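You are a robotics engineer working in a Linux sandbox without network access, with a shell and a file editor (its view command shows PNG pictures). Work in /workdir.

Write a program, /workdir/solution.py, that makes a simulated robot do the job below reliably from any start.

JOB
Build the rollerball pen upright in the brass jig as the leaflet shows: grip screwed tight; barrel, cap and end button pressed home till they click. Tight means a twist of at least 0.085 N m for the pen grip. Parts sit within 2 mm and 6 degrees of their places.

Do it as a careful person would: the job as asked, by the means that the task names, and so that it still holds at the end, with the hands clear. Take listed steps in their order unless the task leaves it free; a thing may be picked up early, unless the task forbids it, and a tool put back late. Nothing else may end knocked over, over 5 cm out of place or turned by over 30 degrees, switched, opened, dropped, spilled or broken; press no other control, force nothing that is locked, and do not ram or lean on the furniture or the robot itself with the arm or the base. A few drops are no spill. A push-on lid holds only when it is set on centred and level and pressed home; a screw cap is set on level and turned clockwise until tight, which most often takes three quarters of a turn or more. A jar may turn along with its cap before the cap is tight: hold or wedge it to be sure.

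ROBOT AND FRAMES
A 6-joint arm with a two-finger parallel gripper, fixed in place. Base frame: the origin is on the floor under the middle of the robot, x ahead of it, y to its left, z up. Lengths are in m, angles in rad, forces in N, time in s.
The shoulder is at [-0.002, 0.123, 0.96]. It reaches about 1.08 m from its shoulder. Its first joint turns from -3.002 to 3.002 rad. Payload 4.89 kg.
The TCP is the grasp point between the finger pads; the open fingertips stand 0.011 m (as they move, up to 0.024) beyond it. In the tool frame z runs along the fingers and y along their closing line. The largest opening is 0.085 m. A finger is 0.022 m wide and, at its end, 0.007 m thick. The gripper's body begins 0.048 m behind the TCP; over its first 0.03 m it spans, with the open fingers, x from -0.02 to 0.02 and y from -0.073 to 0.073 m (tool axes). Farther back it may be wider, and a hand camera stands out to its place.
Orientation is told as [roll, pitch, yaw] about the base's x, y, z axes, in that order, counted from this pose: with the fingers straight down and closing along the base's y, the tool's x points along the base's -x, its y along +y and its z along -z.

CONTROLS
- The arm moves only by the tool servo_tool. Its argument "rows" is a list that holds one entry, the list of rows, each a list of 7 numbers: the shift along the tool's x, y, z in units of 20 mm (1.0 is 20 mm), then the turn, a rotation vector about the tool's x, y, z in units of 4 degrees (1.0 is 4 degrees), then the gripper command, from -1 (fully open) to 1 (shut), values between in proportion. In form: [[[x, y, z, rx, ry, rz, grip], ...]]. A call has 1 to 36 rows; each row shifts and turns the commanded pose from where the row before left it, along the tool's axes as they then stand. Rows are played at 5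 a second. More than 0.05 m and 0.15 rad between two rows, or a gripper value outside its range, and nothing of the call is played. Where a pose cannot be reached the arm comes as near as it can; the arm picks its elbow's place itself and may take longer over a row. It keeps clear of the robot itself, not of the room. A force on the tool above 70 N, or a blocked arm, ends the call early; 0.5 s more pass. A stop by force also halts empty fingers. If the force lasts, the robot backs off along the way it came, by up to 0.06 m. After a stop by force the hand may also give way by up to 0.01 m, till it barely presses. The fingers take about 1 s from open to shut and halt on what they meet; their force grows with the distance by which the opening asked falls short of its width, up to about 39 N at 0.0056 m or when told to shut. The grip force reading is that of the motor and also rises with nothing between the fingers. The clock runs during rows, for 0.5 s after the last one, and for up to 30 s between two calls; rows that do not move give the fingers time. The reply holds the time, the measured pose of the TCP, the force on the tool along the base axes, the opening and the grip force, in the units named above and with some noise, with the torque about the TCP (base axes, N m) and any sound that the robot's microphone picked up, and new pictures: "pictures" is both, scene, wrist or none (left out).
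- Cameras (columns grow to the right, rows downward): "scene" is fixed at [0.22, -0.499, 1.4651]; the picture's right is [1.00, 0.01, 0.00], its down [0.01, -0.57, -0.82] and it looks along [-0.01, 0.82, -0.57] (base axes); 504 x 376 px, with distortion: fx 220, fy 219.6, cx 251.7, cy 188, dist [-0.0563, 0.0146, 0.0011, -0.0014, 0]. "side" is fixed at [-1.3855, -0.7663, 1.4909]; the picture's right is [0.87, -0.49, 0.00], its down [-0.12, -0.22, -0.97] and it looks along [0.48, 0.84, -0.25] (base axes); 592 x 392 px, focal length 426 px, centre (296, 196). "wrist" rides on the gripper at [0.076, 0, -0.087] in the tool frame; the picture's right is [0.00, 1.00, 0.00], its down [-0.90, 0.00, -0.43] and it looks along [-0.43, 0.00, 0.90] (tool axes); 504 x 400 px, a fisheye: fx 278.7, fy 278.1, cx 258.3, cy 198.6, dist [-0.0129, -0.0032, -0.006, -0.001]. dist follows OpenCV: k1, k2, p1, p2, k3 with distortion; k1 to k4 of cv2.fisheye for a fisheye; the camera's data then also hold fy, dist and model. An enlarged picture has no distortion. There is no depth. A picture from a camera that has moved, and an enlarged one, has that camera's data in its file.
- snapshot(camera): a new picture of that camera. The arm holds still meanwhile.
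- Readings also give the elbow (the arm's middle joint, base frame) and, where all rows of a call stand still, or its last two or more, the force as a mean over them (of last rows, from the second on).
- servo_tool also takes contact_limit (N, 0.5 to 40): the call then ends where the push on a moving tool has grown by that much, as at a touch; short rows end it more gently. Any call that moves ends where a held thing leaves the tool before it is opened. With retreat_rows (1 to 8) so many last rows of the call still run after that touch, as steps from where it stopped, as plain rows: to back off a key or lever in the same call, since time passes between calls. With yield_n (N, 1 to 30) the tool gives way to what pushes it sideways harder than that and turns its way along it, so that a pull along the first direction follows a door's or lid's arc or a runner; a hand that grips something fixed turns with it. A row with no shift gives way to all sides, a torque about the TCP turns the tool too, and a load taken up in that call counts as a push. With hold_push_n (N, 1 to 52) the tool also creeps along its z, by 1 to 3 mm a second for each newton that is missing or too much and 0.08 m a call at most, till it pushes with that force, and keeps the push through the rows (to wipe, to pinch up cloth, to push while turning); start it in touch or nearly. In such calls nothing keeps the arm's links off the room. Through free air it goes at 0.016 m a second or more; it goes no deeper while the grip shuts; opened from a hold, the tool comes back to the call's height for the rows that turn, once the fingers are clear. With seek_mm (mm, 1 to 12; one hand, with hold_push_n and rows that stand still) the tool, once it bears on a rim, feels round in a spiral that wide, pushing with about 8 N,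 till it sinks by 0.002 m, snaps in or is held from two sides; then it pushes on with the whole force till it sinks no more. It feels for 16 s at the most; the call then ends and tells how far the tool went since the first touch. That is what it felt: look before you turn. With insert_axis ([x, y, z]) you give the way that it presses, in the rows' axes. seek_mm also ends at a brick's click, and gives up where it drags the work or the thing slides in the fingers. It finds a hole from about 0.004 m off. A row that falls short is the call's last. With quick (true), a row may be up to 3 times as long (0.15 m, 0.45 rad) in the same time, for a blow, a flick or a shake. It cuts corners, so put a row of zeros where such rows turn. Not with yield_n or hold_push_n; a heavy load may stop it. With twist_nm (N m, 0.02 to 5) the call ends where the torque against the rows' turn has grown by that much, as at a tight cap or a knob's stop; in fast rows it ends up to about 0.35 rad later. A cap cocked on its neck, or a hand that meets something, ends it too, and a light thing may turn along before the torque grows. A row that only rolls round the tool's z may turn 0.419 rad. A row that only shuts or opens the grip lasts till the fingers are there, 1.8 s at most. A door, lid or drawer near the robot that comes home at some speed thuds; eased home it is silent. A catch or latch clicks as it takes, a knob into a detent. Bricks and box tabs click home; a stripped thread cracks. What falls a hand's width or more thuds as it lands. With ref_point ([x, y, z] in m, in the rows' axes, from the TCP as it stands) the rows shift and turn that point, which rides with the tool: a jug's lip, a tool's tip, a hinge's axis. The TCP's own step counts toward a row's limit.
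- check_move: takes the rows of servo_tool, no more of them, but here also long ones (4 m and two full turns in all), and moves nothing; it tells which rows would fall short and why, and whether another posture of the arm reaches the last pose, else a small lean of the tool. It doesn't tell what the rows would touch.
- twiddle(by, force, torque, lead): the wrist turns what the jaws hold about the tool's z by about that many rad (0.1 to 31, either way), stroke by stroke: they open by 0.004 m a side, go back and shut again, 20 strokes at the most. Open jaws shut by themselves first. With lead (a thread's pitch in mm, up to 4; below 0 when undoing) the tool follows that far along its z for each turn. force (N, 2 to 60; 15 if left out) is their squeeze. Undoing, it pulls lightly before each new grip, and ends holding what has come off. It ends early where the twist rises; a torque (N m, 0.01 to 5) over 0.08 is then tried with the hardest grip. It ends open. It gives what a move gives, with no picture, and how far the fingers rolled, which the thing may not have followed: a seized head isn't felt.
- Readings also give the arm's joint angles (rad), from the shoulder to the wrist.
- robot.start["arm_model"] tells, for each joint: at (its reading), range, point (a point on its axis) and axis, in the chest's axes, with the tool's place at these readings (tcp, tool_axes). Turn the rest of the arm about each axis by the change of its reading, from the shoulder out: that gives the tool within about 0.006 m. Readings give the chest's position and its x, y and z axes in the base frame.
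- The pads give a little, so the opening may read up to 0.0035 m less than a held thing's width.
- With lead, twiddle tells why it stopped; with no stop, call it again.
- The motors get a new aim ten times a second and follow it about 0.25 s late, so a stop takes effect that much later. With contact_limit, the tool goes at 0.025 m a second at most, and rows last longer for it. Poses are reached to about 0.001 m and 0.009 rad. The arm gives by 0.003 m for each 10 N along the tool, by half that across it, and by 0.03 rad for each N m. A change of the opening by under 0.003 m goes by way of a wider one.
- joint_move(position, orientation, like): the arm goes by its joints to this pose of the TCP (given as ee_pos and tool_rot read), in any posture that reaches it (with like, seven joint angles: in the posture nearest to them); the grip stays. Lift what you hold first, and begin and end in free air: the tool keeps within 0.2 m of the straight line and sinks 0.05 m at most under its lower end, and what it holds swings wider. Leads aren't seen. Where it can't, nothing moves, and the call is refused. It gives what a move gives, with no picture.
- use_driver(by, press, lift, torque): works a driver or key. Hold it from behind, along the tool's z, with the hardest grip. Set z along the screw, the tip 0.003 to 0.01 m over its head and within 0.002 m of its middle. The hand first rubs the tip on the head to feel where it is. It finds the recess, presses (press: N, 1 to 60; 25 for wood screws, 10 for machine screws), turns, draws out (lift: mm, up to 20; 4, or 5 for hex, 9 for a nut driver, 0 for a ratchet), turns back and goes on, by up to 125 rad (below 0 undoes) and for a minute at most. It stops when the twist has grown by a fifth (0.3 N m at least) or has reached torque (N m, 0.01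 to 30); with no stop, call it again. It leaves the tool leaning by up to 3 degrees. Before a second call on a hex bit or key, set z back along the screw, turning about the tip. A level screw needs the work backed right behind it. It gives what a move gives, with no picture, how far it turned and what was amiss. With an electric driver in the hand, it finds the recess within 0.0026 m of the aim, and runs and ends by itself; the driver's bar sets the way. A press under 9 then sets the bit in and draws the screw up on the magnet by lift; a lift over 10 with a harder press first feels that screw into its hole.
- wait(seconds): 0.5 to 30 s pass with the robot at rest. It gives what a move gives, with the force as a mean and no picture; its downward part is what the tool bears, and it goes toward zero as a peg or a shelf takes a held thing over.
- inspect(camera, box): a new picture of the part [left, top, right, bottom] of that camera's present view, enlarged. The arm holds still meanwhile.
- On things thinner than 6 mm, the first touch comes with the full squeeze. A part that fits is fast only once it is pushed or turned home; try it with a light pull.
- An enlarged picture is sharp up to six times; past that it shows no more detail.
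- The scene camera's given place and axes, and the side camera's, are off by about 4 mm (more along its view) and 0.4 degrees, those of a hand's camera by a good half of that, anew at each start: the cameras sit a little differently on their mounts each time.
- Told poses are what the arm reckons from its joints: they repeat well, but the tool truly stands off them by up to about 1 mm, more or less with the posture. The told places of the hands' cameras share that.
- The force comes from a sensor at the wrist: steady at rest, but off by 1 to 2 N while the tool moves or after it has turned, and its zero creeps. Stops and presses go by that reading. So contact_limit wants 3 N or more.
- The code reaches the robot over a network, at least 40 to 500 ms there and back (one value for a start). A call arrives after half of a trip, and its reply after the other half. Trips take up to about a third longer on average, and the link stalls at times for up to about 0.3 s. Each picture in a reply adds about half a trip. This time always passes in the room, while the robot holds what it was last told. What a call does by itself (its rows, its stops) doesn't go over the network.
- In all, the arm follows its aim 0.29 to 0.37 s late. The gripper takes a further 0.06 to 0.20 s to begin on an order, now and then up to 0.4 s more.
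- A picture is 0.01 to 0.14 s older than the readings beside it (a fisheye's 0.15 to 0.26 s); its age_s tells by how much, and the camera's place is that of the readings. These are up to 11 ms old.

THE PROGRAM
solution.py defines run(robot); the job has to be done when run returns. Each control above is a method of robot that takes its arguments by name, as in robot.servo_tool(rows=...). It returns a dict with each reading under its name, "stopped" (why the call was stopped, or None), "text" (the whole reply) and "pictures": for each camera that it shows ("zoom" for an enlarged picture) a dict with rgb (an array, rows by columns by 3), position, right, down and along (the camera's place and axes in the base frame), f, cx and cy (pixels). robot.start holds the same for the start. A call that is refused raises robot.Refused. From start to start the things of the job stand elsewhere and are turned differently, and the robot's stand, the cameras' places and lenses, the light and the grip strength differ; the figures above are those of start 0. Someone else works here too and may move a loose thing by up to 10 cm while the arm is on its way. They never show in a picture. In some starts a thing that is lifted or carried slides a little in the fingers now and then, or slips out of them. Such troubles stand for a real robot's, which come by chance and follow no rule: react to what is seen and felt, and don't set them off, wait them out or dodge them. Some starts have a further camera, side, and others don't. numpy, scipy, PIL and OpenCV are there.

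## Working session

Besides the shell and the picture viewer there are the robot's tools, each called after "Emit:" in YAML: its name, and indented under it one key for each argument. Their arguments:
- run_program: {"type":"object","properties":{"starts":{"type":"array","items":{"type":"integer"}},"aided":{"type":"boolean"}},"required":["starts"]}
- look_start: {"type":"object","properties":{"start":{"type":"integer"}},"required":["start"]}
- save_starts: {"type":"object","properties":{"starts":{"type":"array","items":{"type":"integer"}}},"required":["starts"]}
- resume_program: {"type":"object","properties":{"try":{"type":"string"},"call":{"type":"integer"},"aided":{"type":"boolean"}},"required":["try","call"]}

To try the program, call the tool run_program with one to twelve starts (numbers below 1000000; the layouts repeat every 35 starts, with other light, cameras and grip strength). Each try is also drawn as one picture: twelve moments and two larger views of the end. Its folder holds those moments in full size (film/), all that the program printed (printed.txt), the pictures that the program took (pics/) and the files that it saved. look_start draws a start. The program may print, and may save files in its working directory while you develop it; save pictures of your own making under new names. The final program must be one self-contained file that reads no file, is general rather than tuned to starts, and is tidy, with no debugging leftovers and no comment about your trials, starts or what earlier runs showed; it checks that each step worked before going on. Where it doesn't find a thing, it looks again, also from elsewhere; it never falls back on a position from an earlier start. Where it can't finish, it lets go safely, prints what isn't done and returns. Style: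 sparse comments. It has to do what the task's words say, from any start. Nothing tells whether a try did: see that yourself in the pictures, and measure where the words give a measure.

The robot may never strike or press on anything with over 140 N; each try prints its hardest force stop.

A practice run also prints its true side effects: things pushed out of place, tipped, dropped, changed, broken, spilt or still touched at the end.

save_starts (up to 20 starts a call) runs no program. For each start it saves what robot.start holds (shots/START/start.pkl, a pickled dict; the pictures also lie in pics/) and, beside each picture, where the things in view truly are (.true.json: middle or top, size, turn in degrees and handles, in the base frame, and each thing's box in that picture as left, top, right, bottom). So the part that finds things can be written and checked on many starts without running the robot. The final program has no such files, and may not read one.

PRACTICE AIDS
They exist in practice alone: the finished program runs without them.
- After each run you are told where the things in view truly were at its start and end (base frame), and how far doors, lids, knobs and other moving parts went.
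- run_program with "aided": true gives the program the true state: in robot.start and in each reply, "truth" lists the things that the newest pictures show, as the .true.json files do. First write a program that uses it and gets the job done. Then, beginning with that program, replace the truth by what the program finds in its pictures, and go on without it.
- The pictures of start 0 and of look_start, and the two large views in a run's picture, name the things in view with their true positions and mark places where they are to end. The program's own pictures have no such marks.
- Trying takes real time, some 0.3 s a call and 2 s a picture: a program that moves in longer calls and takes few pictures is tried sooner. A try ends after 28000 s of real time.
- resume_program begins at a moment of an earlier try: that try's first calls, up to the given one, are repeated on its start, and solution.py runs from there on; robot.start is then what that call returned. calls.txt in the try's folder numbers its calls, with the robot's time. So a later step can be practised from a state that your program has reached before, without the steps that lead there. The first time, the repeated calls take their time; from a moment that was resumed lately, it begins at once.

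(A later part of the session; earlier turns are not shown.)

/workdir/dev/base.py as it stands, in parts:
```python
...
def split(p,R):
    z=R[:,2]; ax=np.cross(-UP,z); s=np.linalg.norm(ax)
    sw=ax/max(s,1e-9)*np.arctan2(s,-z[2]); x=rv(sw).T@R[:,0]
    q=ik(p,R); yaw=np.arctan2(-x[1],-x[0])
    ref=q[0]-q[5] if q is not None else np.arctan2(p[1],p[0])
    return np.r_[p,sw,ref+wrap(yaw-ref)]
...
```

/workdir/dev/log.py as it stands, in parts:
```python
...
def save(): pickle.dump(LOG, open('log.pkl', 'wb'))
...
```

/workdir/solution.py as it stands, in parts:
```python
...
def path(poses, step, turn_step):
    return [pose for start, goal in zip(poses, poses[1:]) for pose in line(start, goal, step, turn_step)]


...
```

```bash
cd /workdir; cat src/f_arm.py
```

```text
# ---------------------------------------------------------------- the arm

SHOULDER = np.array([0.06, 0.0, 0.96])
UPPER_ARM, FOREARM, WRIST_OFFSET, WRIST_LINK, TOOL_LENGTH = 0.425, 0.392, 0.134, 0.1, 0.242
LINK_RADIUS, LEAST_SPAN, FULL_SPAN, LEAST_PITCH = 0.06, 0.195, 0.812, -0.25
CAMERA = np.array([0.076, 0.0, -0.087])
FULLY_OPEN, THREAD_PITCH = 0.085, 1.0
GIVE = 0.3 * MM    # of the arm, for each newton
ROOMY = 14 * MM    # the distance kept from things on the way
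SLIDE = 21 * MM    # how far a part can slide in the fingers and still be held


class Trouble(Exception):
    """A step did not work."""


def dot(a, b):
    return np.sum(a * b, -1, keepdims=True)


def leg(hypotenuse, other):
    return np.sqrt((hypotenuse ** 2 - other ** 2).clip(min=0))


def reach_at(height):
    """How near and how far ahead of the shoulder the forearm can end at this height over it."""
    leant_back = UPPER_ARM * np.sin(LEAST_PITCH) + leg(FOREARM, height - UPPER_ARM * np.cos(LEAST_PITCH))
    return np.maximum(leant_back, leg(LEAST_SPAN, height)), leg(FULL_SPAN, height)


def posture(p, R):
    """For arrays of hand poses: which ones are in easy reach, the first and last joint, and points in the links."""
    wrist = p - TOOL_LENGTH * R[..., 2] - SHOULDER
    radius = np.hypot(wrist[..., :1], wrist[..., 1:2]).clip(min=WRIST_OFFSET)
    base = np.arctan2(wrist[..., 1:2], wrist[..., :1]) - np.arcsin(WRIST_OFFSET / radius)
    out = np.cos(base) * X + np.sin(base) * Y
    left = np.cross(UP, out)
    link = unit(np.cross(R[..., 2], left))
    end = wrist - WRIST_LINK * link - WRIST_OFFSET * left
    span = np.linalg.norm(end, axis=-1, keepdims=True)
    bend = np.arccos(((span ** 2 + UPPER_ARM ** 2 - FOREARM ** 2) / (2 * span * UPPER_ARM)).clip(-1, 1))
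    pitch = np.arctan2(dot(end, out), end[..., 2:]) - bend
    elbow = UPPER_ARM * (np.sin(pitch) * out + np.cos(pitch) * UP)
    roll = np.arctan2(-dot(R[..., 0], np.cross(R[..., 2], link)), -dot(R[..., 0], link))
    easy = (span < FULL_SPAN - 7 * MM) & (dot(end, out) > reach_at(end[..., 2:])[0] + 7 * MM) & (np.abs(roll) < 2.9)
    easy &= (radius > 0.22) & (dot(p - SHOULDER, out) > 0.3) & (np.abs(dot(R[..., 2], left)) < 0.9)
    links = [end, wrist, wrist - WRIST_LINK * link, end + 0.06 * left]
    links += [end + share * (elbow - end) for share in (0.15, 0.3, 0.5)]
    return easy[..., 0], base[..., 0], roll[..., 0], np.stack(links, -2) + SHOULDER


def within_reach(p, R):
    """The hand places, moved level to or from the shoulder where they are too far or too near."""
    _, base, _, links = posture(p, R)
    out, end = np.cos(base)[..., None] * X + np.sin(base)[..., None] * Y, links[..., 0, :] - SHOULDER
    return p + out * (dot(end, out).clip(*reach_at(end[..., 2:])) - dot(end, out))


def chart(pose):
    """Place, lean and heading as numbers that interpolate without winding the wrist through its stop."""
    lean = swing(-UP, pose.axis)
    heading = bearing(-(turn(-lean) @ pose.R)[:, 0])
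    _, base, roll, _ = posture(pose.p, pose.R)
    return np.r_[pose.p, lean, base - roll + wrap(heading - base + roll)]


def line(start, goal, step, turn_step):
    """Poses from the start (left out) to the goal."""
    a, b = chart(start), chart(goal)
    count = max(np.linalg.norm((b - a)[:3]) / step, np.linalg.norm((b - a)[3:]) / turn_step, 1)
    charts = np.linspace(a, b, int(np.ceil(count - 1e-6)) + 1)[1:]
    return [Pose(c[:3], turn(c[3:6]) @ hand_turn(c[6])) for c in charts]


def path(poses, step, turn_step):
    return [pose for start, goal in zip(poses, poses[1:]) for pose in line(start, goal, step, turn_step)]


def stack(poses):
    return np.array([pose.p for pose in poses]), np.array([pose.R for pose in poses])


class Arm:
    """Keeps track of the commanded pose (aim) and the measured one."""

    def __init__(self, robot):
        self.robot, self.asked, self.clicked = robot, FULLY_OPEN, False
        self.note(robot.start)
        self.aim = self.pose

    def note(self, reply):
        self.pose = Pose(reply["ee_pos"], Rotation.from_euler("xyz", reply["tool_rot"]).as_matrix() @ DOWNWARD)
        self.opening = reply["grip_width"]
        self.clicked |= any(sound in reply["text"].partition("heard:")[2] for sound in ("snap", "click"))
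        return reply["stopped"] if "stopped" in reply else None

    @property
    def holding(self):
        return self.asked == 0 and self.opening > 1 * MM

    def play(self, poses, **options):
        """Leads the aim through the poses; tells why the arm stopped early, if it did."""
        for first in range(0, len(poses), 36):
            rows = []
            for pose in poses[first:first + 36]:
                step, self.aim = self.aim.inverse() @ pose, pose
                rows.append([*step.p / 0.02, *turn_vector(step.R) / np.radians(4), 1 - 2 * self.asked / FULLY_OPEN])
            stopped = self.note(self.robot.servo_tool(rows=[np.array(rows).tolist()], **options))
            if stopped:
                self.aim = self.pose
                return stopped
        return None

    def move(self, *goals, step=0.035, turn_step=0.12):
        p, R = stack(path([self.aim, *goals], step, turn_step))
        poses = path([self.aim, *map(Pose, within_reach(p, R), R)], 0.045, 0.14)
        stopped = self.play(poses + poses[-1:])
        miss = self.aim.inverse() @ self.pose
        if np.linalg.norm(miss.p) > 1.5 * MM or np.linalg.norm(turn_vector(miss.R)) > 0.008:
            self.aim = self.pose
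        if stopped or np.linalg.norm(miss.p) > 8 * MM:
            raise Trouble(f"a move ended early ({stopped or 'out of reach'})")

    def rise(self, by, step=8 * MM):
        self.move(self.aim.shifted(UP * by), step=step)

    def descend(self, by, force, gently=8 * MM, step=0.7 * MM):
        """Goes straight down, the last stretch gently; tells whether it met something."""
        start, slower, end = self.aim, self.aim.shifted(-UP * max(0.0, by - gently)), self.aim.shifted(-UP * by)
        if by > 0 and self.play(line(start, slower, 3.5 * MM, 1) + line(slower, end, step, 1), contact_limit=force):
            self.aim = Pose([*start.p[:2], self.pose.p[2]], start.R)
            return True
        return False

    def centre(self, held_point, place, tolerance=0.3 * MM):
        """Brings a point of the tool frame over a place. The servo swallows small steps, so it hops."""
        for _ in range(3):
            miss = (place - self.pose(held_point)) * [1, 1, 0]
            if np.linalg.norm(miss) < tolerance:
                break
            goal = self.aim.shifted(miss)
            self.move(goal.shifted(2 * MM * UP + 1.5 * MM * unit(miss)), goal)

    def grip(self, opening):
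        self.asked = min(opening, FULLY_OPEN)
        self.play([self.aim] * 2)

    def twiddle(self, by, torque):
        stopped = self.note(self.robot.twiddle(by=by, lead=THREAD_PITCH, torque=torque))
        self.aim, self.asked = self.pose, self.opening
        return stopped


# ---------------------------------------------------------------- keeping clear

def box_points(x, y, z, pitch):
    """Points on the faces of a box with these ranges (mm)."""
    axes = [np.linspace(*span, int(np.ceil((span[1] - span[0]) / pitch)) + 1) for span in (x, y, z)]
    points = np.array(list(itertools.product(*axes)))
    return points[np.any((points == points.min(0)) | (points == points.max(0)), 1)] * MM


@functools.cache
def hand_points(opening_mm):
    """Points on the fingers, and points on the rest of the hand."""
    pad, back, knuckle = finger_boxes(opening_mm * MM)
    y = opening_mm / 2
    finger = np.concatenate([box_points((-x, x), (y0, y1), (z0, z1), 4) for x, y0, y1, z0, z1 in (pad, back)])
    links = np.r_[box_points((-knuckle[0], knuckle[0]), knuckle[1:3], knuckle[3:], 6),
                  box_points((-20, 20), (y + 2, y + 34), (-48, -27), 7)]
    side = np.r_[finger, links]
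    body = [box_points((-20, 20), (-y - 2, y + 2), (-46, -33), 5),
            box_points((-20, 20), (-56 - 0.4 * y, 56 + 0.4 * y), (-82, -46), 10),
            box_points((60, 98), (-15, 15), (-112, -60), 10),
            box_points((-56, -30), (-15, 15), (-105, -60), 10)]
    body += [(ring_of(20) * 42 - UP * z) * MM for z in range(82, 240, 14)]
    return np.r_[side, side * [1, -1, 1]], np.concatenate(body)


class Room:
    """Things as heights over the table; whatever is clear of them is also clear on its way straight up."""

    def __init__(self, things, floor, middle):
        self.things, self.floor, self.middle, self.reliefs = things, floor, middle, {}

    def heights(self, points, margin):
        if margin not in self.reliefs:
            grid = Grid(self.middle, 0.55 + 6 * margin, max(1 * MM, margin / 6))
            self.reliefs[margin] = grid, grid.relief(self.things, self.floor, margin)
        grid, relief = self.reliefs[margin]
        return grid.read(relief, points)

    def sunk(self, points, p, R, margin):
        """For each pose: how far the deepest of its points lies under the heights."""
        placed = points @ R.transpose(0, 2, 1) + p[:, None]
        return (self.heights(placed, margin) - placed[..., 2]).max(1)

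    def lack(self, p, R, opening, margin):
        """For each hand pose: how far it must rise to come clear; below 0 if it is clear."""
        fingers, body = hand_points(round(opening / MM))
        links = posture(p, R)[3]
        arm = (self.heights(links, LINK_RADIUS + 0.01) - links[..., 2]).max(1) + LINK_RADIUS
        return np.max([self.sunk(fingers, p, R, margin), self.sunk(body, p, R, margin + 4 * MM) + 3 * MM, arm], 0)
```

```bash
cd /workdir; python3 - <<'E'
from PIL import Image, ImageDraw
ids=[188,196,200,204,207,216,220,222,226,235,236,245]
W=380
im=Image.new('RGB',(W*4,W*3))
for k,i in enumerate(ids):
    a=Image.open(f'runs/060_start329/pics/{i:03d}_zoom.png').convert('RGB')
    a.thumbnail((W,W))
    ImageDraw.Draw(a).text((4,4),str(i),fill=(0,255,0))
    im.paste(a,((k%4)*W,(k//4)*W))
im.save('tmp/m.png')
E
```

```text
(no output)
```

View /workdir/tmp/m.png

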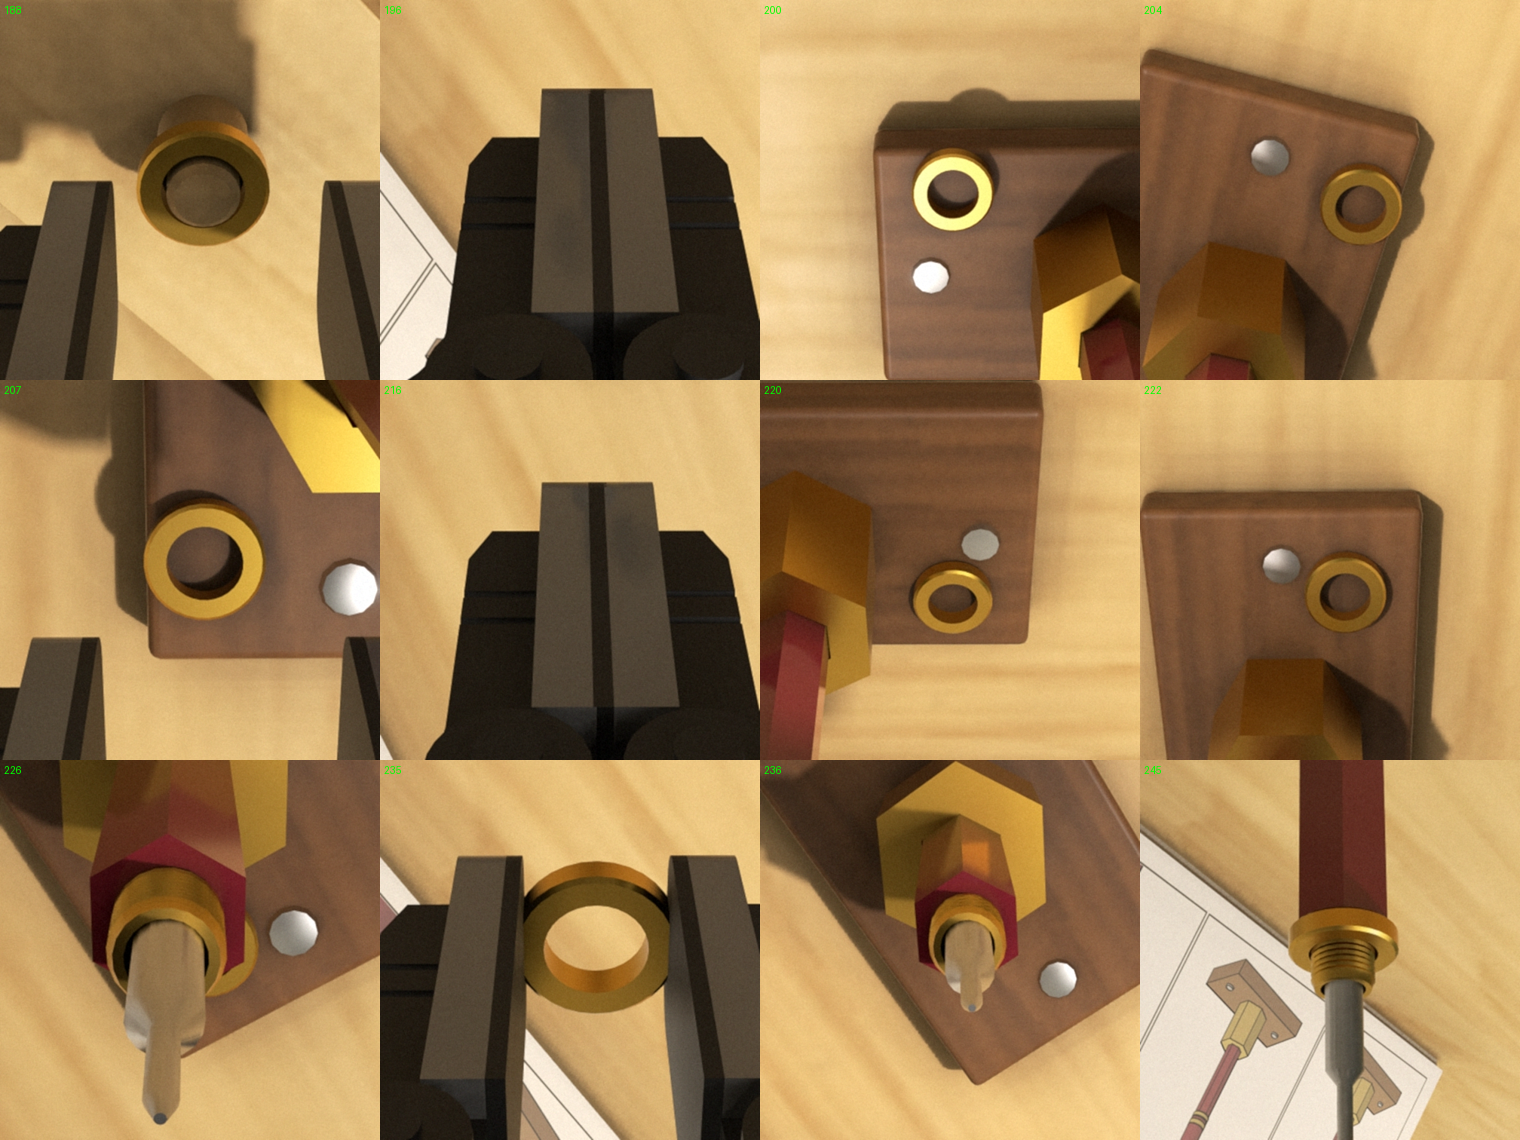

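Emit:
run_program:
  starts: [333,334,335,336,337,338]

```text
start 333: the program ran to its end; ended at 783 s after 331 calls; force stops 0; side effects: none; picture: runs/061_start333/film.png
truly, at the start (base frame, m): ink refill middle [0.657, 0.37, 0.967], turned -133.0 degrees; pocket clip middle [0.546, 0.239, 0.926], turned 161.0 degrees; pen barrel middle [0.739, 0.458, 0.955], turned -133.0 degrees; pen grip middle [0.78, 0.227, 0.915], turned 74.0 degrees; pen cap middle [0.694, 0.32, 0.928], turned -14.0 degrees; end button middle [0.82, 0.209, 0.907], turned 107.0 degrees; peg board middle [0.554, 0.215, 0.934], turned -151.0 degrees
truly, at the end (base frame, m): ink refill middle [0.732, 0.251, 0.977], turned -137.0 degrees; trim ring middle [0.732, 0.251, 1.002], turned -122.0 degrees; pocket clip middle [0.731, 0.25, 1.035], turned -134.0 degrees; pen barrel middle [0.732, 0.251, 0.961], turned -140.0 degrees; pen cap middle [0.732, 0.251, 1.033], turned 21.0 degrees; end button middle [0.732, 0.251, 1.061], turned 115.0 degrees; peg board middle [0.554, 0.215, 0.934], turned -151.0 degrees; pen parts block middle [0.698, 0.414, 0.922], turned -133.0 degrees; leaflet middle [0.912, 0.105, 1.033], turned -136.0 degrees; top drawer middle [0.725, 0.265, 0.779], slid to 0.0 (shut 0.0, open 0.475)
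truly, parts that move: top drawer slides from 0 (shut) to 475 (open) mm: 0 at the start, 0 to 0 on the way, 0 at the end; second drawer slides from 0 (shut) to 475 (open) mm: 0 at the start, 0 to 0 on the way, 0 at the end; third drawer slides from 0 (shut) to 475 (open) mm: 0 at the start, 0 to 0 on the way, 0 at the end

start 334: the program ran to its end; ended at 793 s after 335 calls; force stops 0; side effects: none; picture: runs/061_start334/film.png
truly, at the start (base frame, m): ink refill middle [0.802, 0.293, 0.967], turned -137.0 degrees; trim ring middle [0.846, 0.333, 0.94], turned -137.0 degrees; pocket clip middle [0.606, 0.07, 0.925], turned -36.0 degrees; pen barrel middle [0.89, 0.374, 0.955], turned -137.0 degrees; pen grip middle [0.66, 0.175, 0.915], turned 112.0 degrees; pen cap middle [0.693, 0.305, 0.928], turned -27.0 degrees; end button middle [0.732, 0.12, 0.907], turned 0.0 degrees; peg board middle [0.609, 0.061, 0.934], turned -133.0 degrees; leaflet middle [0.836, -0.015, 1.033], turned -131.0 degrees; top drawer middle [0.725, 0.194, 0.779], slid to 0.0 (shut 0.0, open 0.475)
truly, at the end (base frame, m): ink refill middle [0.731, 0.18, 0.977], turned -153.0 degrees; trim ring middle [0.732, 0.18, 1.002], turned -166.0 degrees; pocket clip middle [0.731, 0.179, 1.035], turned -134.0 degrees; pen barrel middle [0.732, 0.18, 0.961], turned -140.0 degrees; pen cap middle [0.732, 0.181, 1.033], turned -38.0 degrees; end button middle [0.732, 0.181, 1.061], turned 51.0 degrees; peg board middle [0.609, 0.061, 0.934], turned -133.0 degrees; leaflet middle [0.836, -0.015, 1.033], turned -131.0 degrees; pen parts block middle [0.846, 0.333, 0.922], turned -137.0 degrees; top drawer middle [0.725, 0.194, 0.779], slid to 0.0 (shut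 0.0, open 0.475)
truly, parts that move: top drawer slides from 0 (shut) to 475 (open) mm: 0 at the start, 0 to 0 on the way, 0 at the end; second drawer slides from 0 (shut) to 475 (open) mm: 0 at the start, 0 to 0 on the way, 0 at the end; third drawer slides from 0 (shut) to 475 (open) mm: 0 at the start, 0 to 0 on the way, 0 at the end

start 335: the program ran to its end; ended at 980 s after 385 calls; force stops 0; side effects: none; picture: runs/061_start335/film.png
truly, at the start (base frame, m): ink refill middle [0.76, 0.323, 0.967], turned -133.0 degrees; trim ring middle [0.801, 0.367, 0.94], turned -133.0 degrees; pocket clip middle [0.527, 0.119, 0.925], turned -135.0 degrees; pen barrel middle [0.841, 0.411, 0.955], turned -133.0 degrees; pen grip middle [0.702, 0.056, 0.915], turned 162.0 degrees; pen cap middle [0.599, 0.237, 0.928], turned 135.0 degrees; end button middle [0.51, 0.239, 0.908], turned -137.0 degrees; peg board middle [0.518, 0.129, 0.934], turned -130.0 degrees
truly, at the end (base frame, m): trim ring middle [0.732, 0.18, 1.002], turned -164.0 degrees; pocket clip middle [0.731, 0.179, 1.035], turned -136.0 degrees; pen barrel middle [0.732, 0.18, 0.961], turned -139.0 degrees; pen cap middle [0.732, 0.18, 1.033], turned 113.0 degrees; end button middle [0.732, 0.18, 1.061], turned -79.0 degrees; peg board middle [0.518, 0.129, 0.934], turned -130.0 degrees; leaflet middle [0.946, 0.1, 1.033], turned -134.0 degrees; pen parts block middle [0.801, 0.367, 0.922], turned -133.0 degrees; top drawer middle [0.725, 0.194, 0.779], slid to 0.0 (shut 0.0, open 0.475)
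truly, parts that move: top drawer slides from 0 (shut) to 475 (open) mm: 0 at the start, 0 to 0 on the way, 0 at the end; second drawer slides from 0 (shut) to 475 (open) mm: 0 at the start, 0 to 0 on the way, 0 at the end

start 336: the program ran to its end; ended at 817 s after 360 calls; force stops 0; side effects: none; picture: runs/061_start336/film.png
truly, at the start (base frame, m): ink refill middle [0.711, 0.277, 0.967], turned -142.0 degrees; trim ring middle [0.758, 0.315, 0.94], turned -142.0 degrees; pocket clip middle [0.536, 0.002, 0.926], turned -51.0 degrees; pen barrel middle [0.805, 0.352, 0.955], turned -142.0 degrees; pen grip middle [0.675, 0.03, 0.915], turned -129.0 degrees; pen cap middle [0.504, 0.094, 0.928], turned -62.0 degrees; end button middle [0.484, -0.013, 0.925], turned -122.0 degrees; peg board middle [0.559, 0.036, 0.934], turned -135.0 degrees
truly, at the end (base frame, m): ink refill middle [0.697, 0.145, 0.977], turned -161.0 degrees; trim ring middle [0.696, 0.145, 1.002], turned -145.0 degrees; pocket clip middle [0.696, 0.144, 1.035], turned -133.0 degrees; pen barrel middle [0.696, 0.145, 0.961], turned -140.0 degrees; pen cap middle [0.697, 0.145, 1.033], turned -59.0 degrees; end button middle [0.697, 0.145, 1.061], turned -106.0 degrees; leaflet middle [0.916, 0.071, 1.033], turned -130.0 degrees; peg board middle [0.559, 0.036, 0.934], turned -135.0 degrees; pen parts block middle [0.758, 0.315, 0.922], turned -142.0 degrees; top drawer middle [0.689, 0.159, 0.779], slid to 0.0 (shut 0.0, open 0.475)
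truly, parts that move: top drawer slides from 0 (shut) to 475 (open) mm: 0 at the start, 0 to 0 on the way, 0 at the end; second drawer slides from 0 (shut) to 475 (open) mm: 0 at the start, 0 to 0 on the way, 0 at the end

start 337: the program ran to its end; ended at 1020 s after 378 calls; force stops 0; side effects: none; picture: runs/061_start337/film.png
truly, at the start (base frame, m): ink refill middle [0.677, 0.507, 0.967], turned -139.0 degrees; pocket clip middle [0.72, 0.214, 0.907], turned -21.0 degrees; pen barrel middle [0.767, 0.586, 0.955], turned -139.0 degrees; pen grip middle [0.673, 0.353, 0.915], turned 141.0 degrees; pen cap middle [0.872, 0.375, 0.928], turned 148.0 degrees; end button middle [0.737, 0.419, 0.907], turned 36.0 degrees
truly, at the end (base frame, m): ink refill middle [0.767, 0.356, 0.977], turned -146.0 degrees; trim ring middle [0.766, 0.357, 1.002], turned -148.0 degrees; pocket clip middle [0.765, 0.355, 1.035], turned -135.0 degrees; pen barrel middle [0.767, 0.357, 0.961], turned -137.0 degrees; pen cap middle [0.766, 0.357, 1.033], turned 114.0 degrees; end button middle [0.766, 0.357, 1.061], turned 75.0 degrees; peg board middle [0.634, 0.251, 0.934], turned -135.0 degrees; leaflet middle [0.888, 0.17, 1.033], turned -129.0 degrees; pen parts block middle [0.722, 0.547, 0.922], turned -139.0 degrees; top drawer middle [0.76, 0.371, 0.779], slid to 0.0 (shut 0.0, open 0.475)
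truly, parts that move: top drawer slides from 0 (shut) to 475 (open) mm: 0 at the start, 0 to 0 on the way, 0 at the end; second drawer slides from 0 (shut) to 475 (open) mm: 0 at the start, 0 to 0 on the way, 0 at the end; third drawer slides from 0 (shut) to 475 (open) mm: 0 at the start, 0 to 0 on the way, 0 at the end

start 338: the program ran to its end; ended at 834 s after 335 calls; force stops 0; side effects: none; picture: runs/061_start338/film.png
truly, at the start (base frame, m): ink refill middle [0.723, 0.372, 0.967], turned -147.0 degrees; trim ring middle [0.774, 0.405, 0.94], turned -147.0 degrees; pocket clip middle [0.486, 0.31, 0.925], turned -115.0 degrees; pen barrel middle [0.824, 0.437, 0.955], turned -147.0 degrees; pen grip middle [0.456, 0.252, 0.933], turned -59.0 degrees; pen cap middle [0.639, 0.238, 0.928], turned -116.0 degrees; end button middle [0.503, 0.246, 0.925], turned 158.0 degrees
truly, at the end (base frame, m): trim ring middle [0.625, 0.286, 1.002], turned -149.0 degrees; pocket clip middle [0.625, 0.285, 1.035], turned -136.0 degrees; pen barrel middle [0.626, 0.287, 0.961], turned -136.0 degrees; pen cap middle [0.626, 0.286, 1.033], turned -76.0 degrees; end button middle [0.625, 0.286, 1.061], turned 154.0 degrees; peg board middle [0.511, 0.327, 0.934], turned -107.0 degrees; leaflet middle [0.845, 0.209, 1.033], turned -142.0 degrees; pen parts block middle [0.774, 0.405, 0.922], turned -147.0 degrees; top drawer middle [0.619, 0.301, 0.779], slid to 0.0 (shut 0.0, open 0.475)
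truly, parts that move: top drawer slides from 0 (shut) to 475 (open) mm: 0 at the start, 0 to 0 on the way, 0 at the end; second drawer slides from 0 (shut) to 475 (open) mm: 0 at the start, 0 to 0 on the way, 0 at the end
```

```bash
cd /workdir; cp solution.py tmp/solution_060.py; cat > tmp/tw.py <<'E'
import sys, glob, os
from PIL import Image, ImageDraw
runs=sys.argv[1:]
W=250
im=Image.new('RGB',(W*6,W*((len(runs)+1)//2)))
for r,run in enumerate(runs):
    calls=[l.split() for l in open(f'{run}/calls.txt')]
    pics=sorted(glob.glob(f'{run}/pics/*_zoom.png'), key=lambda p:int(os.path.basename(p).split('_')[0]))
    last=max(i for i,c in enumerate(calls) if c[-1]=='twiddle')
    n=sum(c[-1]=='inspect' for c in calls[:last])
    print(run, len(pics), sum(c[-1]=='inspect' for c in calls), sum(c[-1]=='twiddle' for c in calls))
    for k,p in enumerate([pics[n-4],pics[n],pics[-1]]):
        a=Image.open(p).convert('RGB'); a.thumbnail((W,W))
        ImageDraw.Draw(a).text((4,4),run[-3:]+' '+os.path.basename(p)[:3],fill=(0,0,255))
        im.paste(a,(((r%2)*3+k)*W,(r//2)*W))
im.save('tmp/m.png')
E
python3 tmp/tw.py runs/060_start* runs/061_start*
```

```text
runs/060_start327 92 92 4
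runs/060_start328 97 97 4
runs/060_start329 108 108 4
runs/060_start330 117 117 4
runs/060_start331 86 86 4
runs/060_start332 93 93 4
runs/061_start333 86 86 4
runs/061_start334 86 86 4
runs/061_start335 94 94 4
runs/061_start336 89 89 4
runs/061_start337 92 92 4
runs/061_start338 86 86 4
```

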